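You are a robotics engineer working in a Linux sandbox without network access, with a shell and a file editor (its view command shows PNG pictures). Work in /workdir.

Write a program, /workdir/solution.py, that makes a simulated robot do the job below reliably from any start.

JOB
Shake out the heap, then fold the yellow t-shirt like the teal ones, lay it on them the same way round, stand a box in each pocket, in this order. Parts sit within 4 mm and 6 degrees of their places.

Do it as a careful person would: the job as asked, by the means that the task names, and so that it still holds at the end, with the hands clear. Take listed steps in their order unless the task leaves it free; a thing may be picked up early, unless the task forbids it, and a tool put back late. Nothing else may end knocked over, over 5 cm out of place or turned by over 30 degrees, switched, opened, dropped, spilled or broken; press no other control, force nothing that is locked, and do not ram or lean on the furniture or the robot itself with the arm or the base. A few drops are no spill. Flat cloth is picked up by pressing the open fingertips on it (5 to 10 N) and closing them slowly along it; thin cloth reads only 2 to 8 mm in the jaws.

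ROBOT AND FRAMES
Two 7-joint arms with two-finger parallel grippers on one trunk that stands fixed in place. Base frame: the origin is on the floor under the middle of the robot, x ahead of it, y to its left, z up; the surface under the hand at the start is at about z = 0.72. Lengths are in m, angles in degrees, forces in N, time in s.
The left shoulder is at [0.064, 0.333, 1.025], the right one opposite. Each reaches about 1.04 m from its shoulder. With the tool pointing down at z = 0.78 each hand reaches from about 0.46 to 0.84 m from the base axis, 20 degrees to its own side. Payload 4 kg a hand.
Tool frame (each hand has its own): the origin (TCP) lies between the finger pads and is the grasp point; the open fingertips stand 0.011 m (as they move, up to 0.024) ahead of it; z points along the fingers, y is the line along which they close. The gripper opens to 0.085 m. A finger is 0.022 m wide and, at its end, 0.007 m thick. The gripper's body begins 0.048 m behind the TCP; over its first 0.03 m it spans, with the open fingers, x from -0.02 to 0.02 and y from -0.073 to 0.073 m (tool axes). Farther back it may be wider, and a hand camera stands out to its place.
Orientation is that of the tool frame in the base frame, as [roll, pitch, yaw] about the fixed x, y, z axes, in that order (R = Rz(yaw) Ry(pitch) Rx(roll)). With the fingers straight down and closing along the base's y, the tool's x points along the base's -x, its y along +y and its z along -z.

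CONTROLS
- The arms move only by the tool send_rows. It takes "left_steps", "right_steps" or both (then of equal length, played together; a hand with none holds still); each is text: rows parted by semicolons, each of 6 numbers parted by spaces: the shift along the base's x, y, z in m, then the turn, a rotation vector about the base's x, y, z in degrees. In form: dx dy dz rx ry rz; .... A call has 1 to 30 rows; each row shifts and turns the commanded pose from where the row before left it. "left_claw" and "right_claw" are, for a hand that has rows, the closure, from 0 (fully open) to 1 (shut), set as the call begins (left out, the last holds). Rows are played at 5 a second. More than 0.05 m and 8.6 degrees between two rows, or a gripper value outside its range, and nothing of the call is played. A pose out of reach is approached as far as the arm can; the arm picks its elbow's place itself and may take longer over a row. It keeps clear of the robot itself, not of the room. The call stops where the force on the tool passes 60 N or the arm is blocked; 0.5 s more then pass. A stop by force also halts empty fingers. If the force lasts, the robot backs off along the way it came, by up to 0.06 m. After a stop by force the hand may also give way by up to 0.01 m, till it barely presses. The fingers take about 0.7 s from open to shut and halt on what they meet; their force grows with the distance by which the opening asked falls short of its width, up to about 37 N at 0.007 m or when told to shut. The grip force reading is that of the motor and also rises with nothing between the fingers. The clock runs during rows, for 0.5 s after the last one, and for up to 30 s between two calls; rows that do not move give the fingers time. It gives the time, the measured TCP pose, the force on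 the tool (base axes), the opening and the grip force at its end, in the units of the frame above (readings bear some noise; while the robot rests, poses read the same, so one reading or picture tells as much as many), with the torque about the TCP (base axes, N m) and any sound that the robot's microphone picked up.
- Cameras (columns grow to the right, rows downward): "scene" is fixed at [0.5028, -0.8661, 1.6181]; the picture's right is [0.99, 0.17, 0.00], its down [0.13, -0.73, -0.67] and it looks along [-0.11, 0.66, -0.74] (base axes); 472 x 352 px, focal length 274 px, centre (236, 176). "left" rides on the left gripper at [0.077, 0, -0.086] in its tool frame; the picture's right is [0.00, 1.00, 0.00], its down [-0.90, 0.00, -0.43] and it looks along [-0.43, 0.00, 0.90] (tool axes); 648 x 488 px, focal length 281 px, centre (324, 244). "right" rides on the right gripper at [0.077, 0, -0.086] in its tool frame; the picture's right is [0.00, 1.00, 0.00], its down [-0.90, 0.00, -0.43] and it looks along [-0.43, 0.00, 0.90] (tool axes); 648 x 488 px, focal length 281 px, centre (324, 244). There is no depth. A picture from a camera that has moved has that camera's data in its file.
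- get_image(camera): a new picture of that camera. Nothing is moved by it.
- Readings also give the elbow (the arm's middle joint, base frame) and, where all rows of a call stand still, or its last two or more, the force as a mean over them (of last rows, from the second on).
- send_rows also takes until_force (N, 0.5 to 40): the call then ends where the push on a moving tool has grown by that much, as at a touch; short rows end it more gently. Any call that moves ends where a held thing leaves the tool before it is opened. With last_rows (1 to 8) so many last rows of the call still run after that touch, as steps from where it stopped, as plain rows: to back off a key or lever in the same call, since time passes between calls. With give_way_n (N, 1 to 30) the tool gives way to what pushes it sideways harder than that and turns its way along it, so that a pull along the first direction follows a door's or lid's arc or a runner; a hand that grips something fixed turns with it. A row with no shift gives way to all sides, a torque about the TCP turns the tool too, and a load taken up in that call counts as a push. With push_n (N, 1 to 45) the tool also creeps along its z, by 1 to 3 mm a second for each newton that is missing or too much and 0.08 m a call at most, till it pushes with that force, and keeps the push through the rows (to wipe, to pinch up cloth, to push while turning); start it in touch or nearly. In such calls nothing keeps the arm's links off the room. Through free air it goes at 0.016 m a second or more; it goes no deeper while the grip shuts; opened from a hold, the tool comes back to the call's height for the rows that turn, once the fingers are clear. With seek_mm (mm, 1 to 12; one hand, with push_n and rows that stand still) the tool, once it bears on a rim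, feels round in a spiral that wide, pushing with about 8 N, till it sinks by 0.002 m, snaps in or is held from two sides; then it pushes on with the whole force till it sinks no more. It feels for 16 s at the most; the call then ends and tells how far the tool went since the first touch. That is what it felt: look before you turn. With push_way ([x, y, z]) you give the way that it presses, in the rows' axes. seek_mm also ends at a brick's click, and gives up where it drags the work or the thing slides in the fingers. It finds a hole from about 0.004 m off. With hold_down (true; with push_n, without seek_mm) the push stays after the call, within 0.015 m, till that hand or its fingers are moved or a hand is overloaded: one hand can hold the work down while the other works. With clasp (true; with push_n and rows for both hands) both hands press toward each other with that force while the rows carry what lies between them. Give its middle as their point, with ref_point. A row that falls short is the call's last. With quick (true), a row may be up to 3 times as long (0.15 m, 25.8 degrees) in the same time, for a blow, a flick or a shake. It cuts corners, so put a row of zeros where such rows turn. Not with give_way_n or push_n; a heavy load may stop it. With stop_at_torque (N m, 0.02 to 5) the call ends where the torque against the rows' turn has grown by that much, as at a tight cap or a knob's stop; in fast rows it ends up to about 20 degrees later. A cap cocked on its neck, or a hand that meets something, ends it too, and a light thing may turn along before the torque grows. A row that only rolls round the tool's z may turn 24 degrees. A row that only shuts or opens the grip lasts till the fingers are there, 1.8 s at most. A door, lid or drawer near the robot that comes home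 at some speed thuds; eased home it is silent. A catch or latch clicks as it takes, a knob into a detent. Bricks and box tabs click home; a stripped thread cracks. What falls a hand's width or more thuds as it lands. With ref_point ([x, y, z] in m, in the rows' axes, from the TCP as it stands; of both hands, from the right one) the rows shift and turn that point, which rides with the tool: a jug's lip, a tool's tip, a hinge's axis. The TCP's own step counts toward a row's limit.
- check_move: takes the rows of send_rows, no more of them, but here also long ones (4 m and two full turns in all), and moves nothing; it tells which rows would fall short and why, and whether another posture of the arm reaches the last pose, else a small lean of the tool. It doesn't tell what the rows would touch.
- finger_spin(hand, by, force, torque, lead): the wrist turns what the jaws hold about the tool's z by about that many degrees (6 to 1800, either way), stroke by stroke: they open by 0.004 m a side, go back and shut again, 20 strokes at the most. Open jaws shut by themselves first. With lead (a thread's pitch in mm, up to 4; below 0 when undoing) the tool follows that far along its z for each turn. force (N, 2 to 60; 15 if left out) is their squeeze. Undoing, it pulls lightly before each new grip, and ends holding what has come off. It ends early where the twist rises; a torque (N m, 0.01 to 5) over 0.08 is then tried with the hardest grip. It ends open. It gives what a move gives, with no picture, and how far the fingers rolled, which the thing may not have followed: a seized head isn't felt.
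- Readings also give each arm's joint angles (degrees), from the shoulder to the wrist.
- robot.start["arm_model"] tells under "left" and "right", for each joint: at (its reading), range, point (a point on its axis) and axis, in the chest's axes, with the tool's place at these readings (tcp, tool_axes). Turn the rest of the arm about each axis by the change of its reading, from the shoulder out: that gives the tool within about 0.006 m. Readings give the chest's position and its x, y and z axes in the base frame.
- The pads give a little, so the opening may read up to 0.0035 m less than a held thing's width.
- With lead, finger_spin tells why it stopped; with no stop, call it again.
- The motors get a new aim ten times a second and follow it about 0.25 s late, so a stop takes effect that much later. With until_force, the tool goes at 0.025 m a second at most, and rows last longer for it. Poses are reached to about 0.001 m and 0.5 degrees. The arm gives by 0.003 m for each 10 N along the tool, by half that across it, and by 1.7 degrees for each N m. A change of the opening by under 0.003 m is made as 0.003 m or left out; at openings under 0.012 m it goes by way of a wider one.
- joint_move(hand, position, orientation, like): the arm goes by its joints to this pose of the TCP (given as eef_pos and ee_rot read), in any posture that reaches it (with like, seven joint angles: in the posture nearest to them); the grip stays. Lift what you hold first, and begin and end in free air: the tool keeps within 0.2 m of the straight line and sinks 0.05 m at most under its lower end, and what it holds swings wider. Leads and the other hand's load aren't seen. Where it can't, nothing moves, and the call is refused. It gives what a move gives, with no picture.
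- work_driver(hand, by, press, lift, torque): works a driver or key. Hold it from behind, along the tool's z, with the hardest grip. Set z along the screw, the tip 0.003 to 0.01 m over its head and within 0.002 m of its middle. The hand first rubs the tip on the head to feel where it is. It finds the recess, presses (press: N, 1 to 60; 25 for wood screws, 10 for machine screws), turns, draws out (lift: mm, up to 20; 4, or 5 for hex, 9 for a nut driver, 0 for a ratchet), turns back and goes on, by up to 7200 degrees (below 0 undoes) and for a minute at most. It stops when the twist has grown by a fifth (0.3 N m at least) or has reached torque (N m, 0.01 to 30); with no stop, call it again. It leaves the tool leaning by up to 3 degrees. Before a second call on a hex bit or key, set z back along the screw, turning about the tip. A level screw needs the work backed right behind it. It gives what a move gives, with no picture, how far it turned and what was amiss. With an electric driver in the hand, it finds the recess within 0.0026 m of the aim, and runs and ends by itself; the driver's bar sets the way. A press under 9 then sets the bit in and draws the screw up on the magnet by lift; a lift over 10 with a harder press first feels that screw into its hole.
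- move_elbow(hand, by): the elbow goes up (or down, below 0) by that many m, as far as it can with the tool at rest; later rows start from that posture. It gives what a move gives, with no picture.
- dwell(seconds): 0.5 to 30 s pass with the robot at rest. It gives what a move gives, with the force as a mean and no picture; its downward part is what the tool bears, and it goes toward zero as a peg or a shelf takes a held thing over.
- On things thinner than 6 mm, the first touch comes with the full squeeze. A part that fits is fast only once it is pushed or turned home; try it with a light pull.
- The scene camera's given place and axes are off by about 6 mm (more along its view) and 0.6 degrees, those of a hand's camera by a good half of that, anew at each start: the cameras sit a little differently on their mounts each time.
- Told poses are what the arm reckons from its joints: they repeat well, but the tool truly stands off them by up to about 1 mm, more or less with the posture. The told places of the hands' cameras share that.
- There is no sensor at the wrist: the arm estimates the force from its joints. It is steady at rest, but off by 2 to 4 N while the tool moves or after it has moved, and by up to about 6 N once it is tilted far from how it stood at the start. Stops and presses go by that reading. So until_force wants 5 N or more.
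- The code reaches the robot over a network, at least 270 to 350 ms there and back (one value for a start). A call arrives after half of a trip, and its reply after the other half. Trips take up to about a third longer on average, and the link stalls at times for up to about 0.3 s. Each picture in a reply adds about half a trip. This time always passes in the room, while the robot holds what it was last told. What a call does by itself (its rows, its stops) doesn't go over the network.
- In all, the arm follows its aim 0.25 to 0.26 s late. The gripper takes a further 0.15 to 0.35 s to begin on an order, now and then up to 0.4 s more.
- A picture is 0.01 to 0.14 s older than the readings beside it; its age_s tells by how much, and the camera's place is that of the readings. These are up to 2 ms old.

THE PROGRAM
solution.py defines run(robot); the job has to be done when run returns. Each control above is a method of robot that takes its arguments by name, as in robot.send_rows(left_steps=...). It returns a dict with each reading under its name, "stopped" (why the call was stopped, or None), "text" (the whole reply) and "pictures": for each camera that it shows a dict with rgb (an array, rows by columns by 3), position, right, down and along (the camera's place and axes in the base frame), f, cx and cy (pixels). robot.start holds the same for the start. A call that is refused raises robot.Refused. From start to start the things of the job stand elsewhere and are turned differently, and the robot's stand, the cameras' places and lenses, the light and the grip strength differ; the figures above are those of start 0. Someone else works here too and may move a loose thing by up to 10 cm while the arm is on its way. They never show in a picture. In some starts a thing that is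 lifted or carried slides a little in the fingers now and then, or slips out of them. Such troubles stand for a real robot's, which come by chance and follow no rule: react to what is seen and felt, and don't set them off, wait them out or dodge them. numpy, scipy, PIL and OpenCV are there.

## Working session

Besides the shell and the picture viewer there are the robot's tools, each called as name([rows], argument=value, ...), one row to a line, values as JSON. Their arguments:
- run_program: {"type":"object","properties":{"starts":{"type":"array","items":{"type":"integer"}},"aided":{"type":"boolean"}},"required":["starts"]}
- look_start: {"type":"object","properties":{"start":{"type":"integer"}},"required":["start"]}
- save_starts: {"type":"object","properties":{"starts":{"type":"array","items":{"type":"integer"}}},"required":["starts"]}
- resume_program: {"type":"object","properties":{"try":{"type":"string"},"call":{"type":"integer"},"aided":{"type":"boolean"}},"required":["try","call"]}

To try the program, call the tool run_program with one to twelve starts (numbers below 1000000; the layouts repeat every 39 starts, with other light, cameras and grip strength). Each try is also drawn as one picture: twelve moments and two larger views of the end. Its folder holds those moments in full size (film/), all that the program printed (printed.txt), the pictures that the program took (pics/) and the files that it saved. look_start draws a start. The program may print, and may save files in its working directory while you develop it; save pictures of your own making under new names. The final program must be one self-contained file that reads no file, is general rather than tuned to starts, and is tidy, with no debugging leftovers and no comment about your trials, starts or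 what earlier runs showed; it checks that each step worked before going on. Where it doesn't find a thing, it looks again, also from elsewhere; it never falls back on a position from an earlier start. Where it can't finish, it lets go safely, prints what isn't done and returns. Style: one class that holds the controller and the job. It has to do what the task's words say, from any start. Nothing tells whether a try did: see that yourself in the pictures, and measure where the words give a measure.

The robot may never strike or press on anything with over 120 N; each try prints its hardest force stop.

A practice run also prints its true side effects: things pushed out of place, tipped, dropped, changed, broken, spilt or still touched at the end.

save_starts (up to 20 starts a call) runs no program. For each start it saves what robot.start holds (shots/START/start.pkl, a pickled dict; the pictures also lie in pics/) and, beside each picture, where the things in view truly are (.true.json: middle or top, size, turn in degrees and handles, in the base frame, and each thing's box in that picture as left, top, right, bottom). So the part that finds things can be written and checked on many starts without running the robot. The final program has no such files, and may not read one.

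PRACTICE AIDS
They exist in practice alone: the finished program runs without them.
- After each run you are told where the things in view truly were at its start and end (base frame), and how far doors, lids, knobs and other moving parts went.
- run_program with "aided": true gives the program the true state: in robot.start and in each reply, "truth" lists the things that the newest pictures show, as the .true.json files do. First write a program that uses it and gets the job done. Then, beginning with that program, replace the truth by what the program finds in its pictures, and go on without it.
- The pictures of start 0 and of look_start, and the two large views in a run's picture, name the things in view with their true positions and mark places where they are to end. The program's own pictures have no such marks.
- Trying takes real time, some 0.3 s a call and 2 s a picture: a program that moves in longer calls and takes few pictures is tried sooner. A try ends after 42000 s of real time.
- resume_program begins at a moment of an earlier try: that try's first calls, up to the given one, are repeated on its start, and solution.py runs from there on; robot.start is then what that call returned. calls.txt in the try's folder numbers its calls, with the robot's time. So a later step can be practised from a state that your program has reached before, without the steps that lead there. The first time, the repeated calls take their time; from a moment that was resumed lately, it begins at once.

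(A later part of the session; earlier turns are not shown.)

run_program(starts=[159,160,161,163,164,166,170,171,173,176,187,193], aided=true)

```text
start 159: the program ran to its end; ended at 744 s after 330 calls; force stops 0; side effects: none; picture: runs/040_start159/film.png
truly, at the start (base frame, m): yellow t-shirt middle [0.764, 0.536, 0.752], its own corners (two of the hem, then the upper outer ends) [[0.767, 0.456, 0.721], [0.761, 0.529, 0.721], [0.863, 0.584, 0.721], [0.686, 0.482, 0.721]], the middle of its top edge [0.788, 0.62, 0.725], 21% lying open; wafer cube box middle [0.338, -0.485, 0.757], turned 3.0 degrees; wafer cube box middle [0.446, -0.479, 0.757], turned -89.0 degrees; wafer cube box middle [0.508, -0.524, 0.757], turned 10.0 degrees; wafer cube box middle [0.619, -0.462, 0.757], turned 24.0 degrees; wafer cube box middle [0.653, -0.537, 0.755], turned -118.0 degrees; cubes board middle [0.506, -0.478, 0.723], turned -89.0 degrees; left full carton flap middle [0.584, -0.805, 1.122], turned to 243.0 degrees (shut 0.0, open 190.0); folded teal t-shirt middle [0.567, -0.278, 0.755], turned -90.0 degrees; prize tray middle [0.51, -0.28, 0.733], turned -90.0 degrees; folded teal t-shirt middle [0.57, -0.282, 0.734], turned -90.0 degrees; pandan wafer multipack middle [0.851, -0.509, 0.889], turned 87.0 degrees
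truly, at the end (base frame, m): yellow t-shirt middle [0.558, -0.282, 0.778], its own corners (two of the hem, then the upper outer ends) [[0.667, -0.235, 0.782], [0.658, -0.286, 0.78], [0.555, -0.308, 0.781], [0.536, -0.227, 0.774]], the middle of its top edge [0.652, -0.27, 0.773], 26% lying open; wafer cube box middle [0.347, -0.2, 0.755], turned -90.0 degrees; wafer cube box middle [0.405, -0.24, 0.755], turned -90.0 degrees; wafer cube box middle [0.348, -0.281, 0.755], turned 90.0 degrees; wafer cube box middle [0.405, -0.32, 0.755], turned 91.0 degrees; wafer cube box middle [0.348, -0.36, 0.755], turned -90.0 degrees; near empty carton flap middle [0.829, -0.185, 1.004], turned to 212.0 degrees (shut 0.0, open 190.0); barcode reader middle [0.39, 0.54, 0.742], turned -30.0 degrees; folded teal t-shirt middle [0.567, -0.278, 0.755], turned -90.0 degrees; folded teal t-shirt middle [0.571, -0.282, 0.734], turned -90.0 degrees; orange wafer pack middle [0.402, 0.738, 0.752], turned 3.0 degrees; prize tray middle [0.51, -0.28, 0.733], turned -90.0 degrees; chocolate wafer pack middle [0.4, 0.74, 0.731], turned -2.0 degrees; strawberry wafer pack middle [0.57, 0.685, 0.731], turned -86.0 degrees; cubes board middle [0.506, -0.478, 0.723], turned -89.0 degrees
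truly, parts that move: left full carton flap turns from 0 (shut) to 190 (open) degrees: 243 at the start, 243 to 243 on the way, 243 at the end; near empty carton flap turns from 0 (shut) to 190 (open) degrees: 212 at the start, 212 to 212 on the way, 212 at the end; barcode reader clear key slides from 0 (shut) to 2 (open) mm: -0 at the start, -0 to -0 on the way, -0 at the end; barcode reader power key slides from 0 (shut) to 2 (open) mm: -0 at the start, -0 to -0 on the way, -0 at the end; cardboard liner flap turns from 0 (shut) to 93 (open) degrees: 93 at the start, 93 to 93 on the way, 93 at the end

start 160: the program ran to its end; ended at 679 s after 303 calls; force stops 0; side effects: none; picture: runs/040_start160/film.png
truly, at the start (base frame, m): yellow t-shirt middle [0.769, 0.583, 0.752], its own corners (two of the hem, then the upper outer ends) [[0.786, 0.506, 0.721], [0.767, 0.576, 0.721], [0.859, 0.647, 0.721], [0.702, 0.517, 0.721]], the middle of its top edge [0.779, 0.67, 0.725], 20% lying open; wafer cube box middle [0.328, -0.479, 0.757], turned 132.0 degrees; wafer cube box middle [0.41, -0.435, 0.757], turned -136.0 degrees; wafer cube box middle [0.503, -0.459, 0.757], turned -12.0 degrees; wafer cube box middle [0.547, -0.402, 0.757], turned -171.0 degrees; wafer cube box middle [0.637, -0.472, 0.757], turned -35.0 degrees; folded teal t-shirt middle [0.567, -0.228, 0.755], turned -90.0 degrees; cubes board middle [0.482, -0.431, 0.723], turned -89.0 degrees; folded teal t-shirt middle [0.57, -0.232, 0.734], turned -90.0 degrees; prize tray middle [0.51, -0.23, 0.733], turned -90.0 degrees; strawberry wafer multipack middle [0.851, -0.456, 0.977], turned 87.0 degrees; pandan wafer multipack middle [0.851, -0.459, 0.889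], turned 87.0 degrees; near empty carton flap middle [0.829, -0.135, 1.004], turned to 212.0 degrees (shut 0.0, open 190.0); strawberry wafer multipack middle [0.917, -0.458, 0.977], turned 87.0 degrees; left full carton flap middle [0.584, -0.755, 1.122], turned to 243.0 degrees (shut 0.0, open 190.0)
truly, at the end (base frame, m): yellow t-shirt middle [0.557, -0.229, 0.779], its own corners (two of the hem, then the upper outer ends) [[0.658, -0.177, 0.78], [0.655, -0.26, 0.78], [0.548, -0.263, 0.788], [0.554, -0.216, 0.771]], the middle of its top edge [0.658, -0.215, 0.773], 26% lying open; wafer cube box middle [0.347, -0.15, 0.755], turned 90.0 degrees; wafer cube box middle [0.405, -0.19, 0.755], turned -90.0 degrees; wafer cube box middle [0.406, -0.27, 0.755], turned -89.0 degrees; wafer cube box middle [0.349, -0.23, 0.755], turned -90.0 degrees; wafer cube box middle [0.348, -0.31, 0.755], turned -90.0 degrees; near empty carton flap middle [0.829, -0.135, 1.004], turned to 212.0 degrees (shut 0.0, open 190.0); barcode reader middle [0.39, 0.59, 0.742], turned -30.0 degrees; folded teal t-shirt middle [0.568, -0.229, 0.755], turned -90.0 degrees; folded teal t-shirt middle [0.571, -0.232, 0.734], turned -90.0 degrees; prize tray middle [0.511, -0.23, 0.733], turned -90.0 degrees; orange wafer pack middle [0.402, 0.788, 0.752], turned 3.0 degrees; chocolate wafer pack middle [0.4, 0.79, 0.731], turned -2.0 degrees; strawberry wafer pack middle [0.57, 0.735, 0.731], turned -86.0 degrees; strawberry wafer multipack middle [0.851, -0.456, 0.977], turned 87.0 degrees; cubes board middle [0.482, -0.431, 0.723], turned -89.0 degrees
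truly, parts that move: near empty carton flap turns from 0 (shut) to 190 (open) degrees: 212 at the start, 212 to 212 on the way, 212 at the end; left full carton flap turns from 0 (shut) to 190 (open) degrees: 243 at the start, 243 to 243 on the way, 243 at the end; barcode reader clear key slides from 0 (shut) to 2 (open) mm: -0 at the start, -0 to -0 on the way, -0 at the end; barcode reader power key slides from 0 (shut) to 2 (open) mm: -0 at the start, -0 to -0 on the way, -0 at the end; cardboard liner flap turns from 0 (shut) to 93 (open) degrees: 93 at the start, 93 to 93 on the way, 93 at the end

start 161: the program ran to its end; ended at 272 s after 102 calls; force stops 0; side effects: none; picture: runs/040_start161/film.png
truly, at the start (base frame, m): yellow t-shirt middle [0.831, 0.515, 0.752], its own corners (two of the hem, then the upper outer ends) [[0.812, 0.437, 0.721], [0.826, 0.509, 0.721], [0.94, 0.533, 0.721], [0.741, 0.485, 0.721]], the middle of its top edge [0.878, 0.588, 0.725], 21% lying open; wafer cube box middle [0.409, -0.51, 0.757], turned 65.0 degrees; wafer cube box middle [0.493, -0.485, 0.757], turned 15.0 degrees; wafer cube box middle [0.558, -0.494, 0.757], turned -80.0 degrees; wafer cube box middle [0.623, -0.485, 0.757], turned -84.0 degrees; wafer cube box middle [0.724, -0.571, 0.737], turned 21.0 degrees; cubes board middle [0.552, -0.495, 0.723], turned -82.0 degrees; near empty carton flap middle [0.879, -0.184, 1.004], turned to 212.0 degrees (shut 0.0, open 190.0); prize tray middle [0.56, -0.28, 0.733], turned -90.0 degrees; folded teal t-shirt middle [0.617, -0.278, 0.755], turned -90.0 degrees; folded teal t-shirt middle [0.62, -0.282, 0.734], turned -90.0 degrees
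truly, at the end (base frame, m): yellow t-shirt middle [0.474, 0.137, 0.734], its own corners (two of the hem, then the upper outer ends) [[0.368, 0.107, 0.735], [0.379, 0.177, 0.735], [0.461, 0.207, 0.731], [0.481, 0.092, 0.736]], the middle of its top edge [0.387, 0.146, 0.739], 26% lying open; wafer cube box middle [0.409, -0.51, 0.757], turned 65.0 degrees; wafer cube box middle [0.493, -0.485, 0.757], turned 15.0 degrees; wafer cube box middle [0.558, -0.494, 0.757], turned -80.0 degrees; wafer cube box middle [0.623, -0.485, 0.757], turned -84.0 degrees; wafer cube box middle [0.724, -0.571, 0.737], turned 21.0 degrees; barcode reader power key middle [0.43, 0.562, 0.763], slid to -0.0 (shut 0.0, open 0.002); barcode reader clear key middle [0.416, 0.538, 0.763], slid to -0.0 (shut 0.0, open 0.002); barcode reader middle [0.44, 0.54, 0.742], turned -30.0 degrees; folded teal t-shirt middle [0.617, -0.278, 0.755], turned -90.0 degrees; prize tray middle [0.56, -0.28, 0.733], turned -90.0 degrees; folded teal t-shirt middle [0.62, -0.282, 0.734], turned -90.0 degrees; near empty carton flap middle [0.879, -0.184, 1.004], turned to 212.0 degrees (shut 0.0, open 190.0); orange wafer pack middle [0.452, 0.738, 0.752], turned 3.0 degrees; chocolate wafer pack middle [0.45, 0.74, 0.731], turned -2.0 degrees; strawberry wafer pack middle [0.62, 0.685, 0.731], turned -86.0 degrees
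truly, parts that move: near empty carton flap turns from 0 (shut) to 190 (open) degrees: 212 at the start, 212 to 212 on the way, 212 at the end; barcode reader power key slides from 0 (shut) to 2 (open) mm: -0 at the start, -0 to -0 on the way, -0 at the end; barcode reader clear key slides from 0 (shut) to 2 (open) mm: -0 at the start, -0 to -0 on the way, -0 at the end

start 163: the program ran to its end; ended at 324 s after 119 calls; force stops 0; side effects: none; picture: runs/040_start163/film.png
truly, at the start (base frame, m): yellow t-shirt middle [0.708, 0.423, 0.752], its own corners (two of the hem, then the upper outer ends) [[0.705, 0.343, 0.721], [0.704, 0.416, 0.721], [0.811, 0.463, 0.721], [0.626, 0.375, 0.721]], the middle of its top edge [0.739, 0.504, 0.725], 20% lying open; wafer cube box middle [0.27, -0.57, 0.756], turned -13.0 degrees; wafer cube box middle [0.358, -0.609, 0.757], turned 75.0 degrees; wafer cube box middle [0.536, -0.608, 0.757], turned 72.0 degrees; wafer cube box middle [0.44, -0.68, 0.737], turned -170.0 degrees; wafer cube box middle [0.635, -0.583, 0.755], turned 21.0 degrees; prize tray middle [0.46, -0.38, 0.733], turned -90.0 degrees; folded teal t-shirt middle [0.517, -0.378, 0.755], turned -90.0 degrees; cubes board middle [0.45, -0.575, 0.723], turned -90.0 degrees; folded teal t-shirt middle [0.52, -0.382, 0.734], turned -90.0 degrees; near empty carton flap middle [0.779, -0.285, 1.004], turned to 212.0 degrees (shut 0.0, open 190.0)
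truly, at the end (base frame, m): yellow t-shirt middle [0.54, -0.39, 0.779], its own corners (two of the hem, then the upper outer ends) [[0.637, -0.323, 0.775], [0.628, -0.426, 0.774], [0.543, -0.455, 0.777], [0.514, -0.335, 0.774]], the middle of its top edge [0.635, -0.371, 0.764], 26% lying open; wafer cube box middle [0.27, -0.57, 0.756], turned -13.0 degrees; wafer cube box middle [0.358, -0.609, 0.757], turned 75.0 degrees; wafer cube box middle [0.536, -0.608, 0.757], turned 72.0 degrees; wafer cube box middle [0.44, -0.68, 0.737], turned -170.0 degrees; wafer cube box middle [0.635, -0.583, 0.755], turned 21.0 degrees; near empty carton flap middle [0.779, -0.285, 1.004], turned to 212.0 degrees (shut 0.0, open 190.0); folded teal t-shirt middle [0.517, -0.378, 0.755], turned -90.0 degrees; barcode reader middle [0.34, 0.44, 0.742], turned -30.0 degrees; folded teal t-shirt middle [0.52, -0.382, 0.734], turned -90.0 degrees; orange wafer pack middle [0.352, 0.638, 0.752], turned 3.0 degrees; strawberry wafer pack middle [0.52, 0.585, 0.731], turned -86.0 degrees; prize tray middle [0.46, -0.38, 0.733], turned -90.0 degrees; chocolate wafer pack middle [0.35, 0.64, 0.731], turned -2.0 degrees; strawberry wafer multipack middle [0.801, -0.606, 0.977], turned 87.0 degrees; cubes board middle [0.45, -0.575, 0.723], turned -90.0 degrees
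truly, parts that move: near empty carton flap turns from 0 (shut) to 190 (open) degrees: 212 at the start, 212 to 212 on the way, 212 at the end; barcode reader clear key slides from 0 (shut) to 2 (open) mm: -0 at the start, -0 to -0 on the way, -0 at the end; barcode reader power key slides from 0 (shut) to 2 (open) mm: -0 at the start, -0 to -0 on the way, -0 at the end

start 164: the program ran to its end; ended at 722 s after 308 calls; force stops 0; side effects: none; picture: runs/040_start164/film.png
truly, at the start (base frame, m): yellow t-shirt middle [0.707, 0.554, 0.752], its own corners (two of the hem, then the upper outer ends) [[0.698, 0.474, 0.721], [0.703, 0.547, 0.721], [0.813, 0.586, 0.721], [0.622, 0.512, 0.721]], the middle of its top edge [0.744, 0.633, 0.725], 21% lying open; wafer cube box middle [0.324, -0.475, 0.757], turned -92.0 degrees; wafer cube box middle [0.39, -0.475, 0.757], turned -90.0 degrees; wafer cube box middle [0.439, -0.497, 0.757], turned -98.0 degrees; wafer cube box middle [0.546, -0.457, 0.757], turned 30.0 degrees; wafer cube box middle [0.584, -0.537, 0.755], turned -59.0 degrees; near empty carton flap middle [0.779, -0.184, 1.004], turned to 212.0 degrees (shut 0.0, open 190.0); cubes board middle [0.45, -0.475, 0.723], turned -90.0 degrees; folded teal t-shirt middle [0.517, -0.278, 0.755], turned -90.0 degrees; strawberry wafer multipack middle [0.801, -0.506, 0.977], turned 87.0 degrees; folded teal t-shirt middle [0.52, -0.282, 0.734], turned -90.0 degrees; prize tray middle [0.46, -0.28, 0.733], turned -90.0 degrees; pandan wafer multipack middle [0.801, -0.508, 0.889], turned 87.0 degrees; strawberry wafer multipack middle [0.867, -0.508, 0.977], turned 87.0 degrees
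truly, at the end (base frame, m): yellow t-shirt middle [0.508, -0.281, 0.779], its own corners (two of the hem, then the upper outer ends) [[0.611, -0.242, 0.777], [0.596, -0.285, 0.782], [0.502, -0.333, 0.776], [0.486, -0.224, 0.774]], the middle of its top edge [0.606, -0.28, 0.772], 25% lying open; wafer cube box middle [0.297, -0.2, 0.755], turned -90.0 degrees; wafer cube box middle [0.354, -0.24, 0.755], turned -90.0 degrees; wafer cube box middle [0.297, -0.281, 0.755], turned -90.0 degrees; wafer cube box middle [0.354, -0.32, 0.755], turned 89.0 degrees; wafer cube box middle [0.297, -0.36, 0.755], turned -90.0 degrees; near empty carton flap middle [0.779, -0.184, 1.004], turned to 212.0 degrees (shut 0.0, open 190.0); folded teal t-shirt middle [0.517, -0.278, 0.755], turned -90.0 degrees; barcode reader middle [0.34, 0.54, 0.742], turned -30.0 degrees; folded teal t-shirt middle [0.52, -0.282, 0.734], turned -90.0 degrees; orange wafer pack middle [0.352, 0.738, 0.752], turned 3.0 degrees; strawberry wafer pack middle [0.52, 0.685, 0.731], turned -86.0 degrees; prize tray middle [0.46, -0.28, 0.733], turned -90.0 degrees; chocolate wafer pack middle [0.35, 0.74, 0.731], turned -2.0 degrees; strawberry wafer multipack middle [0.801, -0.506, 0.977], turned 87.0 degrees; cubes board middle [0.45, -0.475, 0.723], turned -90.0 degrees
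truly, parts that move: near empty carton flap turns from 0 (shut) to 190 (open) degrees: 212 at the start, 212 to 212 on the way, 212 at the end; barcode reader clear key slides from 0 (shut) to 2 (open) mm: -0 at the start, -0 to -0 on the way, -0 at the end; barcode reader power key slides from 0 (shut) to 2 (open) mm: -0 at the start, -0 to -0 on the way, -0 at the end; cardboard liner flap turns from 0 (shut) to 93 (open) degrees: 93 at the start, 93 to 93 on the way, 93 at the end; left full carton flap turns from 0 (shut) to 190 (open) degrees: 243 at the start, 243 to 243 on the way, 243 at the end

start 166: the program ran to its end; ended at 783 s after 374 calls; force stops 0; side effects: none; picture: runs/040_start166/film.png
truly, at the start (base frame, m): yellow t-shirt middle [0.809, 0.505, 0.752], its own corners (two of the hem, then the upper outer ends) [[0.804, 0.426, 0.721], [0.805, 0.499, 0.721], [0.913, 0.542, 0.721], [0.726, 0.459, 0.721]], the middle of its top edge [0.842, 0.586, 0.725], 21% lying open; wafer cube box middle [0.386, -0.465, 0.757], turned 10.0 degrees; wafer cube box middle [0.476, -0.496, 0.757], turned 44.0 degrees; wafer cube box middle [0.556, -0.475, 0.757], turned -88.0 degrees; wafer cube box middle [0.626, -0.5, 0.757], turned -83.0 degrees; wafer cube box middle [0.702, -0.576, 0.737], turned 159.0 degrees; cubes board middle [0.55, -0.475, 0.723], turned -90.0 degrees; prize tray middle [0.56, -0.28, 0.733], turned -90.0 degrees; folded teal t-shirt middle [0.617, -0.278, 0.755], turned -90.0 degrees; folded teal t-shirt middle [0.62, -0.282, 0.734], turned -90.0 degrees; strawberry wafer multipack middle [0.901, -0.506, 0.977], turned 87.0 degrees; left full carton flap middle [0.634, -0.805, 1.122], turned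 to 243.0 degrees (shut 0.0, open 190.0)
truly, at the end (base frame, m): yellow t-shirt middle [0.613, -0.279, 0.78], its own corners (two of the hem, then the upper outer ends) [[0.73, -0.24, 0.779], [0.701, -0.299, 0.78], [0.631, -0.331, 0.779], [0.55, -0.256, 0.772]], the middle of its top edge [0.714, -0.26, 0.782], 26% lying open; wafer cube box middle [0.398, -0.2, 0.755], turned -90.0 degrees; wafer cube box middle [0.455, -0.24, 0.755], turned 91.0 degrees; wafer cube box middle [0.456, -0.32, 0.755], turned -90.0 degrees; wafer cube box middle [0.399, -0.279, 0.755], turned -90.0 degrees; wafer cube box middle [0.398, -0.36, 0.755], turned 90.0 degrees; barcode reader middle [0.44, 0.54, 0.742], turned -30.0 degrees; folded teal t-shirt middle [0.618, -0.279, 0.755], turned -90.0 degrees; prize tray middle [0.561, -0.28, 0.733], turned -90.0 degrees; folded teal t-shirt middle [0.621, -0.282, 0.734], turned -90.0 degrees; near empty carton flap middle [0.879, -0.185, 1.004], turned to 212.0 degrees (shut 0.0, open 190.0); orange wafer pack middle [0.452, 0.738, 0.752], turned 3.0 degrees; chocolate wafer pack middle [0.45, 0.74, 0.731], turned -2.0 degrees; cubes board middle [0.55, -0.475, 0.723], turned -90.0 degrees; strawberry wafer pack middle [0.62, 0.685, 0.731], turned -86.0 degrees; strawberry wafer multipack middle [0.901, -0.506, 0.977], turned 87.0 degrees
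truly, parts that move: left full carton flap turns from 0 (shut) to 190 (open) degrees: 243 at the start, 243 to 243 on the way, 243 at the end; near empty carton flap turns from 0 (shut) to 190 (open) degrees: 212 at the start, 212 to 212 on the way, 212 at the end; barcode reader clear key slides from 0 (shut) to 2 (open) mm: -0 at the start, -0 to -0 on the way, -0 at the end; barcode reader power key slides from 0 (shut) to 2 (open) mm: -0 at the start, -0 to -0 on the way, -0 at the end; cardboard liner flap turns from 0 (shut) to 93 (open) degrees: 93 at the start, 93 to 93 on the way, 93 at the end

start 170: the program ran to its end; ended at 666 s after 304 calls; force stops 0; side effects: none; picture: runs/040_start170/film.png
truly, at the start (base frame, m): yellow t-shirt middle [0.763, 0.504, 0.752], its own corners (two of the hem, then the upper outer ends) [[0.784, 0.427, 0.721], [0.762, 0.496, 0.721], [0.849, 0.573, 0.721], [0.7, 0.434, 0.721]], the middle of its top edge [0.768, 0.591, 0.725], 21% lying open; wafer cube box middle [0.346, -0.555, 0.757], turned 138.0 degrees; wafer cube box middle [0.418, -0.533, 0.757], turned -78.0 degrees; wafer cube box middle [0.554, -0.573, 0.757], turned -93.0 degrees; wafer cube box middle [0.576, -0.494, 0.757], turned 90.0 degrees; wafer cube box middle [0.638, -0.525, 0.757], turned -90.0 degrees; cubes board middle [0.5, -0.525, 0.723], turned -90.0 degrees; folded teal t-shirt middle [0.567, -0.328, 0.755], turned -90.0 degrees; strawberry wafer multipack middle [0.851, -0.556, 0.977], turned 87.0 degrees; folded teal t-shirt middle [0.57, -0.332, 0.734], turned -90.0 degrees; pandan wafer multipack middle [0.851, -0.559, 0.889], turned 87.0 degrees; prize tray middle [0.51, -0.33, 0.733], turned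 -90.0 degrees; left full carton flap middle [0.584, -0.855, 1.122], turned to 243.0 degrees (shut 0.0, open 190.0); strawberry wafer multipack middle [0.917, -0.558, 0.977], turned 87.0 degrees; near empty carton flap middle [0.829, -0.235, 1.004], turned to 212.0 degrees (shut 0.0, open 190.0); strawberry wafer multipack middle [0.983, -0.564, 0.977], turned 87.0 degrees
truly, at the end (base frame, m): yellow t-shirt middle [0.557, -0.327, 0.779], its own corners (two of the hem, then the upper outer ends) [[0.663, -0.28, 0.774], [0.649, -0.356, 0.776], [0.538, -0.349, 0.773], [0.565, -0.283, 0.78]], the middle of its top edge [0.659, -0.323, 0.778], 26% lying open; wafer cube box middle [0.348, -0.251, 0.755], turned 90.0 degrees; wafer cube box middle [0.406, -0.29, 0.755], turned -90.0 degrees; wafer cube box middle [0.349, -0.33, 0.755], turned -90.0 degrees; wafer cube box middle [0.406, -0.37, 0.755], turned 91.0 degrees; wafer cube box middle [0.348, -0.409, 0.755], turned -90.0 degrees; near empty carton flap middle [0.829, -0.235, 1.004], turned to 212.0 degrees (shut 0.0, open 190.0); barcode reader middle [0.39, 0.49, 0.742], turned -30.0 degrees; folded teal t-shirt middle [0.568, -0.329, 0.755], turned -90.0 degrees; orange wafer pack middle [0.402, 0.688, 0.752], turned 3.0 degrees; folded teal t-shirt middle [0.571, -0.332, 0.734], turned -91.0 degrees; prize tray middle [0.511, -0.33, 0.733], turned -90.0 degrees; chocolate wafer pack middle [0.4, 0.69, 0.731], turned -2.0 degrees; strawberry wafer pack middle [0.57, 0.635, 0.731], turned -86.0 degrees; strawberry wafer multipack middle [0.851, -0.556, 0.977], turned 87.0 degrees; cubes board middle [0.5, -0.525, 0.723], turned -90.0 degrees
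truly, parts that move: left full carton flap turns from 0 (shut) to 190 (open) degrees: 243 at the start, 243 to 243 on the way, 243 at the end; near empty carton flap turns from 0 (shut) to 190 (open) degrees: 212 at the start, 212 to 212 on the way, 212 at the end; barcode reader clear key slides from 0 (shut) to 2 (open) mm: -0 at the start, -0 to -0 on the way, -0 at the end; barcode reader power key slides from 0 (shut) to 2 (open) mm: -0 at the start, -0 to -0 on the way, -0 at the end; cardboard liner flap turns from 0 (shut) to 93 (open) degrees: 93 at the start, 93 to 93 on the way, 93 at the end

start 171: the program ran to its end; ended at 721 s after 357 calls; force stops 0; side effects: none; picture: runs/040_start171/film.png
truly, at the start (base frame, m): yellow t-shirt middle [0.817, 0.52, 0.752], its own corners (two of the hem, then the upper outer ends) [[0.841, 0.445, 0.721], [0.816, 0.513, 0.721], [0.901, 0.592, 0.721], [0.756, 0.448, 0.721]], the middle of its top edge [0.819, 0.608, 0.725], 20% lying open; wafer cube box middle [0.373, -0.447, 0.756], turned 145.0 degrees; wafer cube box middle [0.49, -0.475, 0.757], turned -90.0 degrees; wafer cube box middle [0.556, -0.475, 0.757], turned -88.0 degrees; wafer cube box middle [0.622, -0.475, 0.757], turned -92.0 degrees; wafer cube box middle [0.69, -0.523, 0.757], turned 71.0 degrees; cubes board middle [0.55, -0.475, 0.723], turned -90.0 degrees; folded teal t-shirt middle [0.617, -0.278, 0.755], turned -90.0 degrees; prize tray middle [0.56, -0.28, 0.733], turned -90.0 degrees; folded teal t-shirt middle [0.62, -0.282, 0.734], turned -90.0 degrees; left full carton flap middle [0.634, -0.805, 1.122], turned to 243.0 degrees (shut 0.0, open 190.0); pandan wafer multipack middle [0.901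, -0.509, 0.889], turned 87.0 degrees; near empty carton flap middle [0.879, -0.185, 1.004], turned to 212.0 degrees (shut 0.0, open 190.0)
truly, at the end (base frame, m): yellow t-shirt middle [0.618, -0.274, 0.779], its own corners (two of the hem, then the upper outer ends) [[0.722, -0.237, 0.785], [0.703, -0.333, 0.784], [0.609, -0.312, 0.78], [0.599, -0.236, 0.774]], the middle of its top edge [0.723, -0.272, 0.778], 27% lying open; wafer cube box middle [0.398, -0.2, 0.755], turned -90.0 degrees; wafer cube box middle [0.454, -0.241, 0.755], turned -90.0 degrees; wafer cube box middle [0.455, -0.321, 0.755], turned -90.0 degrees; wafer cube box middle [0.398, -0.279, 0.755], turned -90.0 degrees; wafer cube box middle [0.398, -0.36, 0.755], turned 90.0 degrees; barcode reader middle [0.44, 0.54, 0.742], turned -30.0 degrees; folded teal t-shirt middle [0.618, -0.279, 0.755], turned -90.0 degrees; prize tray middle [0.561, -0.28, 0.733], turned -90.0 degrees; folded teal t-shirt middle [0.621, -0.282, 0.734], turned -90.0 degrees; near empty carton flap middle [0.879, -0.185, 1.004], turned to 212.0 degrees (shut 0.0, open 190.0); orange wafer pack middle [0.452, 0.738, 0.752], turned 3.0 degrees; chocolate wafer pack middle [0.45, 0.74, 0.731], turned -2.0 degrees; cubes board middle [0.55, -0.475, 0.723], turned -90.0 degrees; strawberry wafer pack middle [0.62, 0.685, 0.731], turned -86.0 degrees
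truly, parts that move: left full carton flap turns from 0 (shut) to 190 (open) degrees: 243 at the start, 243 to 243 on the way, 243 at the end; near empty carton flap turns from 0 (shut) to 190 (open) degrees: 212 at the start, 212 to 212 on the way, 212 at the end; barcode reader clear key slides from 0 (shut) to 2 (open) mm: -0 at the start, -0 to -0 on the way, -0 at the end; barcode reader power key slides from 0 (shut) to 2 (open) mm: -0 at the start, -0 to -0 on the way, -0 at the end

start 173: the program ran to its end; ended at 276 s after 95 calls; force stops 0; side effects: none; picture: runs/040_start173/film.png
truly, at the start (base frame, m): yellow t-shirt middle [0.752, 0.573, 0.752], its own corners (two of the hem, then the upper outer ends) [[0.754, 0.494, 0.721], [0.748, 0.566, 0.721], [0.852, 0.62, 0.721], [0.673, 0.52, 0.721]], the middle of its top edge [0.777, 0.657, 0.725], 20% lying open; wafer cube box middle [0.315, -0.447, 0.756], turned 4.0 degrees; wafer cube box middle [0.398, -0.451, 0.757], turned -118.0 degrees; wafer cube box middle [0.5, -0.419, 0.757], turned 118.0 degrees; wafer cube box middle [0.561, -0.485, 0.757], turned -90.0 degrees; wafer cube box middle [0.655, -0.452, 0.757], turned -179.0 degrees; cubes board middle [0.493, -0.441, 0.723], turned -93.0 degrees; folded teal t-shirt middle [0.567, -0.228, 0.755], turned -90.0 degrees; folded teal t-shirt middle [0.57, -0.232, 0.734], turned -90.0 degrees; prize tray middle [0.51, -0.23, 0.733], turned -90.0 degrees; strawberry wafer multipack middle [0.851, -0.456, 0.977], turned 87.0 degrees; pandan wafer multipack middle [0.851, -0.459, 0.889], turned 87.0 degrees; near empty carton flap middle [0.829, -0.135, 1.004], turned to 212.0 degrees (shut 0.0, open 190.0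); strawberry wafer multipack middle [0.917, -0.458, 0.977], turned 87.0 degrees
truly, at the end (base frame, m): yellow t-shirt middle [0.545, 0.169, 0.726], its own corners (two of the hem, then the upper outer ends) [[0.329, 0.005, 0.73], [0.336, 0.306, 0.722], [0.618, 0.352, 0.725], [0.636, 0.0, 0.721]], the middle of its top edge [0.736, 0.164, 0.722], 87% lying open; wafer cube box middle [0.315, -0.447, 0.756], turned 4.0 degrees; wafer cube box middle [0.398, -0.451, 0.757], turned -118.0 degrees; wafer cube box middle [0.5, -0.419, 0.757], turned 118.0 degrees; wafer cube box middle [0.561, -0.485, 0.757], turned -90.0 degrees; wafer cube box middle [0.655, -0.452, 0.757], turned -179.0 degrees; barcode reader power key middle [0.38, 0.612, 0.763], slid to -0.0 (shut 0.0, open 0.002); barcode reader clear key middle [0.366, 0.588, 0.763], slid to -0.0 (shut 0.0, open 0.002); barcode reader middle [0.39, 0.59, 0.742], turned -30.0 degrees; near empty carton flap middle [0.829, -0.135, 1.004], turned to 212.0 degrees (shut 0.0, open 190.0); folded teal t-shirt middle [0.567, -0.228, 0.755], turned -90.0 degrees; folded teal t-shirt middle [0.57, -0.232, 0.734], turned -90.0 degrees; prize tray middle [0.51, -0.23, 0.733], turned -90.0 degrees; orange wafer pack middle [0.402, 0.788, 0.752], turned 3.0 degrees; chocolate wafer pack middle [0.4, 0.79, 0.731], turned -2.0 degrees; strawberry wafer pack middle [0.57, 0.735, 0.731], turned -86.0 degrees
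truly, parts that move: near empty carton flap turns from 0 (shut) to 190 (open) degrees: 212 at the start, 212 to 212 on the way, 212 at the end; barcode reader clear key slides from 0 (shut) to 2 (open) mm: -0 at the start, -0 to -0 on the way, -0 at the end; barcode reader power key slides from 0 (shut) to 2 (open) mm: -0 at the start, -0 to -0 on the way, -0 at the end

start 176: the program ran to its end; ended at 346 s after 118 calls; force stops 0; side effects: none; picture: runs/040_start176/film.png
truly, at the start (base frame, m): yellow t-shirt middle [0.704, 0.587, 0.752], its own corners (two of the hem, then the upper outer ends) [[0.726, 0.51, 0.721], [0.703, 0.579, 0.721], [0.79, 0.656, 0.721], [0.641, 0.517, 0.721]], the middle of its top edge [0.709, 0.674, 0.725], 21% lying open; wafer cube box middle [0.307, -0.487, 0.755], turned -140.0 degrees; wafer cube box middle [0.398, -0.488, 0.755], turned -121.0 degrees; wafer cube box middle [0.471, -0.423, 0.757], turned 95.0 degrees; wafer cube box middle [0.397, -0.405, 0.757], turned 36.0 degrees; wafer cube box middle [0.596, -0.452, 0.757], turned -54.0 degrees; cubes board middle [0.45, -0.425, 0.723], turned -90.0 degrees; folded teal t-shirt middle [0.517, -0.228, 0.755], turned -90.0 degrees; strawberry wafer multipack middle [0.801, -0.456, 0.977], turned 87.0 degrees; folded teal t-shirt middle [0.52, -0.232, 0.734], turned -90.0 degrees; prize tray middle [0.46, -0.23, 0.733], turned -90.0 degrees; pandan wafer multipack middle [0.801, -0.459, 0.889], turned 87.0 degrees; near empty carton flap middle [0.779, -0.135, 1.004], turned to 212.0 degrees (shut 0.0, open 190.0); strawberry wafer multipack middle [0.867, -0.458, 0.977], turned 87.0 degrees; pandan wafer multipack middle [0.788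, -0.67, 0.889], turned 87.0 degrees
truly, at the end (base frame, m): yellow t-shirt middle [0.567, -0.193, 0.773], its own corners (two of the hem, then the upper outer ends) [[0.669, -0.17, 0.744], [0.646, -0.217, 0.764], [0.562, -0.254, 0.776], [0.556, -0.192, 0.776]], the middle of its top edge [0.658, -0.203, 0.743], 26% lying open; wafer cube box middle [0.307, -0.487, 0.755], turned -140.0 degrees; wafer cube box middle [0.398, -0.488, 0.755], turned -121.0 degrees; wafer cube box middle [0.471, -0.423, 0.757], turned 95.0 degrees; wafer cube box middle [0.397, -0.405, 0.757], turned 36.0 degrees; wafer cube box middle [0.596, -0.452, 0.757], turned -54.0 degrees; near empty carton flap middle [0.779, -0.135, 1.004], turned to 212.0 degrees (shut 0.0, open 190.0); barcode reader power key middle [0.33, 0.612, 0.763], slid to -0.0 (shut 0.0, open 0.002); barcode reader clear key middle [0.316, 0.588, 0.763], slid to -0.0 (shut 0.0, open 0.002); folded teal t-shirt middle [0.517, -0.228, 0.755], turned -90.0 degrees; barcode reader middle [0.34, 0.59, 0.742], turned -30.0 degrees; folded teal t-shirt middle [0.52, -0.232, 0.734], turned -90.0 degrees; prize tray middle [0.46, -0.23, 0.733], turned -90.0 degrees; orange wafer pack middle [0.352, 0.788, 0.752], turned 3.0 degrees; strawberry wafer pack middle [0.52, 0.735, 0.731], turned -86.0 degrees; strawberry wafer multipack middle [0.801, -0.456, 0.977], turned 87.0 degrees
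truly, parts that move: near empty carton flap turns from 0 (shut) to 190 (open) degrees: 212 at the start, 212 to 212 on the way, 212 at the end; barcode reader clear key slides from 0 (shut) to 2 (open) mm: -0 at the start, -0 to -0 on the way, -0 at the end; barcode reader power key slides from 0 (shut) to 2 (open) mm: -0 at the start, -0 to -0 on the way, -0 at the end; mailer front wall turns from 90 (shut) to 0 (open) degrees: -0 at the start, -0 to -0 on the way, -0 at the end; mailer left front ear turns from 90 (shut) to 0 (open) degrees: -0 at the start, -0 to -0 on the way, -0 at the end; cardboard liner flap turns from 0 (shut) to 93 (open) degrees: 93 at the start, 93 to 93 on the way, 93 at the end

start 187: the program ran to its end; ended at 1553 s after 479 calls; force stops 0; side effects: none; picture: runs/040_start187/film.png
truly, at the start (base frame, m): yellow t-shirt middle [0.692, 0.436, 0.752], its own corners (two of the hem, then the upper outer ends) [[0.703, 0.357, 0.721], [0.689, 0.429, 0.721], [0.785, 0.494, 0.721], [0.62, 0.374, 0.721]], the middle of its top edge [0.707, 0.522, 0.725], 20% lying open; wafer cube box middle [0.561, -0.554, 0.757], turned -103.0 degrees; wafer cube box middle [0.345, -0.546, 0.757], turned 21.0 degrees; wafer cube box middle [0.237, -0.558, 0.757], turned -6.0 degrees; wafer cube box middle [0.416, -0.621, 0.757], turned 19.0 degrees; wafer cube box middle [0.573, -0.622, 0.757], turned 166.0 degrees; cubes board middle [0.405, -0.578, 0.723], turned -91.0 degrees; strawberry wafer multipack middle [0.751, -0.606, 0.977], turned 87.0 degrees; pandan wafer multipack middle [0.751, -0.609, 0.889], turned 87.0 degrees; folded teal t-shirt middle [0.467, -0.378, 0.755], turned -90.0 degrees; left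 full carton flap middle [0.484, -0.905, 1.122], turned to 243.0 degrees (shut 0.0, open 190.0); folded teal t-shirt middle [0.47, -0.382, 0.734], turned -90.0 degrees; prize tray middle [0.41, -0.38, 0.733], turned -90.0 degrees; pandan wafer multipack middle [0.738, -0.82, 0.889], turned 87.0 degrees; near empty carton flap middle [0.729, -0.285, 1.004], turned to 212.0 degrees (shut 0.0, open 190.0)
truly, at the end (base frame, m): yellow t-shirt middle [0.454, -0.378, 0.778], its own corners (two of the hem, then the upper outer ends) [[0.564, -0.32, 0.777], [0.561, -0.41, 0.779], [0.466, -0.397, 0.77], [0.412, -0.329, 0.774]], the middle of its top edge [0.554, -0.367, 0.781], 27% lying open; wafer cube box middle [0.248, -0.459, 0.755], turned 90.0 degrees; wafer cube box middle [0.247, -0.3, 0.755], turned 90.0 degrees; wafer cube box middle [0.304, -0.34, 0.755], turned -90.0 degrees; wafer cube box middle [0.305, -0.42, 0.755], turned 90.0 degrees; wafer cube box middle [0.247, -0.381, 0.755], turned 89.0 degrees; near empty carton flap middle [0.729, -0.285, 1.004], turned to 212.0 degrees (shut 0.0, open 190.0); folded teal t-shirt middle [0.467, -0.378, 0.755], turned -90.0 degrees; strawberry wafer pack middle [0.47, 0.585, 0.731], turned -86.0 degrees; barcode reader middle [0.29, 0.44, 0.742], turned -30.0 degrees; folded teal t-shirt middle [0.47, -0.382, 0.734], turned -90.0 degrees; orange wafer pack middle [0.302, 0.638, 0.752], turned 3.0 degrees; strawberry wafer multipack middle [0.751, -0.606, 0.977], turned 87.0 degrees; prize tray middle [0.41, -0.38, 0.733], turned -90.0 degrees; chocolate wafer pack middle [0.3, 0.64, 0.731], turned -2.0 degrees; sponge middle [0.6, 0.64, 0.736], turned -20.0 degrees
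truly, parts that move: left full carton flap turns from 0 (shut) to 190 (open) degrees: 243 at the start, 243 to 243 on the way, 243 at the end; near empty carton flap turns from 0 (shut) to 190 (open) degrees: 212 at the start, 212 to 212 on the way, 212 at the end; barcode reader clear key slides from 0 (shut) to 2 (open) mm: -0 at the start, -0 to -0 on the way, -0 at the end; barcode reader power key slides from 0 (shut) to 2 (open) mm: -0 at the start, -0 to -0 on the way, -0 at the end; cardboard liner flap turns from 0 (shut) to 93 (open) degrees: 93 at the start, 93 to 93 on the way, 93 at the end

start 193: the program ran to its end; ended at 804 s after 341 calls; force stops 0; side effects: none; picture: runs/040_start193/film.png
truly, at the start (base frame, m): yellow t-shirt middle [0.666, 0.439, 0.752], its own corners (two of the hem, then the upper outer ends) [[0.673, 0.359, 0.721], [0.663, 0.432, 0.721], [0.763, 0.491, 0.721], [0.59, 0.381, 0.721]], the middle of its top edge [0.686, 0.523, 0.725], 21% lying open; wafer cube box middle [0.262, -0.602, 0.757], turned 44.0 degrees; wafer cube box middle [0.533, -0.543, 0.757], turned 8.0 degrees; wafer cube box middle [0.407, -0.614, 0.757], turned 110.0 degrees; wafer cube box middle [0.346, -0.539, 0.757], turned 171.0 degrees; wafer cube box middle [0.558, -0.605, 0.757], turned 153.0 degrees; cubes board middle [0.4, -0.575, 0.723], turned -90.0 degrees; folded teal t-shirt middle [0.467, -0.378, 0.755], turned -90.0 degrees; prize tray middle [0.41, -0.38, 0.733], turned -90.0 degrees; folded teal t-shirt middle [0.47, -0.382, 0.734], turned -90.0 degrees; strawberry wafer multipack middle [0.751, -0.606, 0.977], turned 87.0 degrees; pandan wafer multipack middle [0.751, -0.609, 0.889], turned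 87.0 degrees; near empty carton flap middle [0.729, -0.285, 1.004], turned to 212.0 degrees (shut 0.0, open 190.0)
truly, at the end (base frame, m): yellow t-shirt middle [0.459, -0.376, 0.78], its own corners (two of the hem, then the upper outer ends) [[0.568, -0.323, 0.79], [0.542, -0.395, 0.793], [0.449, -0.426, 0.779], [0.442, -0.332, 0.778]], the middle of its top edge [0.558, -0.388, 0.782], 25% lying open; wafer cube box middle [0.304, -0.34, 0.755], turned 91.0 degrees; wafer cube box middle [0.248, -0.38, 0.755], turned 90.0 degrees; wafer cube box middle [0.305, -0.42, 0.755], turned 90.0 degrees; wafer cube box middle [0.247, -0.3, 0.755], turned 90.0 degrees; wafer cube box middle [0.248, -0.46, 0.755], turned -90.0 degrees; near empty carton flap middle [0.729, -0.285, 1.004], turned to 212.0 degrees (shut 0.0, open 190.0); folded teal t-shirt middle [0.468, -0.378, 0.755], turned -90.0 degrees; barcode reader power key middle [0.28, 0.462, 0.763], slid to -0.0 (shut 0.0, open 0.002); barcode reader clear key middle [0.266, 0.438, 0.763], slid to -0.0 (shut 0.0, open 0.002); folded teal t-shirt middle [0.471, -0.382, 0.734], turned -90.0 degrees; strawberry wafer pack middle [0.47, 0.585, 0.731], turned -86.0 degrees; barcode reader middle [0.29, 0.44, 0.742], turned -30.0 degrees; orange wafer pack middle [0.302, 0.638, 0.752], turned 3.0 degrees; strawberry wafer multipack middle [0.751, -0.606, 0.977], turned 87.0 degrees; prize tray middle [0.411, -0.38, 0.733], turned -90.0 degrees
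truly, parts that move: near empty carton flap turns from 0 (shut) to 190 (open) degrees: 212 at the start, 212 to 212 on the way, 212 at the end; barcode reader power key slides from 0 (shut) to 2 (open) mm: -0 at the start, -0 to -0 on the way, -0 at the end; barcode reader clear key slides from 0 (shut) to 2 (open) mm: -0 at the start, -0 to -0 on the way, -0 at the end; cardboard liner flap turns from 0 (shut) to 93 (open) degrees: 93 at the start, 93 to 93 on the way, 93 at the end; left full carton flap turns from 0 (shut) to 190 (open) degrees: 243 at the start, 243 to 243 on the way, 243 at the end
```

```bash
cd /workdir/dev; ls ../runs/040_start161/pics | wc -l; cd ../runs; for s in 159 160 161 163 164 166 170 171 173 176 187 193; do echo "== $s $(grep -o 'lack=[-0-9.]*' 040_start$s/log.txt | tr '\n' ' ') turns $(grep -c ' state ' 040_start$s/log.txt)"; grep -E ' packet |on pile|^the |^a move|^not done|^done' 040_start$s/log.txt | sed -e 's/^#[0-9]* t=[0-9]* //' -e 's/packet \[.*\] //' -e 's/=0\././g' -e 's/filled/f/' | cut -c1-100 | head -6; done
```

```text
44
== 159 lack=0.004  turns 4
-180 L.204 W.176 f.98 u=-0.005 d.033 room.004 out.004
4 L.204 W.182 f.93 u=-0.008 d.031 room.000 out.006
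on pile [-13.  -5.  -7.   6.]
4 L.208 W.179 f.96 u=-0.005 d.038 room=-0.004 out.005
the box is no longer where it was
on pile [-14.  -3.  -3.   5.]
== 160 lack=-0.003  turns 4
-180 L.213 W.185 f.92 u.000 d.038 room=-0.003 out.012
4 L.207 W.185 f.94 u.001 d.031 room.001 out.008
on pile [-5. -6.  0.  1.]
0 L.212 W.188 f.92 u=-0.005 d.045 room=-0.002 out.010
on pile [-9. -2.  3. -1.]
1 L.213 W.187 f.93 u=-0.003 d.044 room.000 out.010
== 161 lack=-0.002  turns 5
the cloth slipped from the fingers
176 L.200 W.188 f.96 u=-0.001 d.038 room=-0.006 out.003
the folded shirt is not of the pile's size
not done: the shirt and the boxes (the shirt could not be folded and laid neatly)
== 163 lack=0.007  turns 4
173 L.213 W.188 f.92 u.002 d.041 room.005 out.013
4 L.213 W.186 f.91 u.004 d.040 room.005 out.013
on pile [ 25. -28.   1.  17.]
11 L.213 W.191 f.90 u.000 d.043 room=-0.001 out.011
the shirt does not lie square on the pile
not done: the shirt and the boxes (the shirt could not be folded and laid neatly)
== 164 lack=0.001  turns 4
-174 L.211 W.173 f.96 u=-0.008 d.045 room=-0.002 out.004
3 L.208 W.175 f.95 u=-0.004 d.042 room.000 out.003
on pile [-6.  0. -9.  0.]
1 L.219 W.175 f.95 u=-0.006 d.053 room=-0.001 out.005
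on pile [-8. -0. -5. -3.]
1 L.216 W.176 f.94 u=-0.006 d.052 room=-0.002 out.004
== 166 lack=-0.002  turns 4
-174 L.208 W.187 f.93 u=-0.003 d.035 room.004 out.006
3 L.208 W.186 f.92 u=-0.001 d.035 room.006 out.007
on pile [  2. -14.  -1.  -3.]
-0 L.212 W.182 f.93 u.003 d.040 room=-0.002 out.010
on pile [  0. -12.   3.  -7.]
-0 L.212 W.181 f.93 u.002 d.040 room=-0.003 out.011
== 170 lack=0.010  turns 4
-176 L.212 W.181 f.93 u=-0.001 d.039 room.004 out.010
3 L.206 W.182 f.92 u=-0.005 d.036 room.000 out.011
on pile [-6. -5.  0. -1.]
0 L.212 W.186 f.91 u=-0.005 d.040 room=-0.006 out.012
on pile [-8. -4.  3. -3.]
0 L.212 W.186 f.91 u=-0.004 d.041 room=-0.006 out.012
== 171 lack=0.008  turns 4
176 L.210 W.187 f.93 u.005 d.038 room.003 out.007
5 L.205 W.189 f.93 u.002 d.037 room.002 out.007
on pile [  8. -16.   3.  -0.]
0 L.215 W.188 f.95 u.001 d.045 room.002 out.008
the box is no longer where it was
the box is not held as it should be
== 173  turns 6
not done: the shirt and the boxes (the shirt would not lie flat)
== 176 lack=0.006  turns 4
177 L.212 W.188 f.93 u=-0.007 d.043 room.003 out.006
2 L.208 W.190 f.93 u=-0.009 d.042 room=-0.001 out.007
the shirt does not cover the pile
not done: the shirt and the boxes (the shirt could not be folded and laid neatly)
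== 187 lack=0.009  turns 4
-173 L.213 W.190 f.94 u=-0.008 d.035 room.010 out.007
4 L.213 W.192 f.93 u=-0.008 d.034 room.008 out.007
on pile [-5.  1.  6.  2.]
2 L.219 W.193 f.91 u=-0.009 d.039 room.007 out.010
on pile [-3.  3. 11. -2.]
2 L.220 W.193 f.91 u=-0.007 d.040 room.009 out.011
== 193 lack=0.010  turns 4
-177 L.205 W.176 f.94 u=-0.004 d.036 room=-0.002 out.008
8 L.213 W.174 f.89 u.002 d.033 room=-0.004 out.018
on pile [-5.  1.  2. -5.]
-3 L.217 W.178 f.93 u=-0.002 d.041 room.010 out.011
on pile [-6.  0.  4. -7.]
-3 L.218 W.179 f.93 u=-0.002 d.041 room.010 out.009
```

```bash
cd /workdir/dev; python fv.py 040 159,160,164,166,170,171 0 230 2>&1 | tail -5; cp a.png a1.png;  python fv.py 040 187,193,161,163,176 0 230 2>&1 | tail -5; cp a.png a2.png
```

```text
(no output)
```

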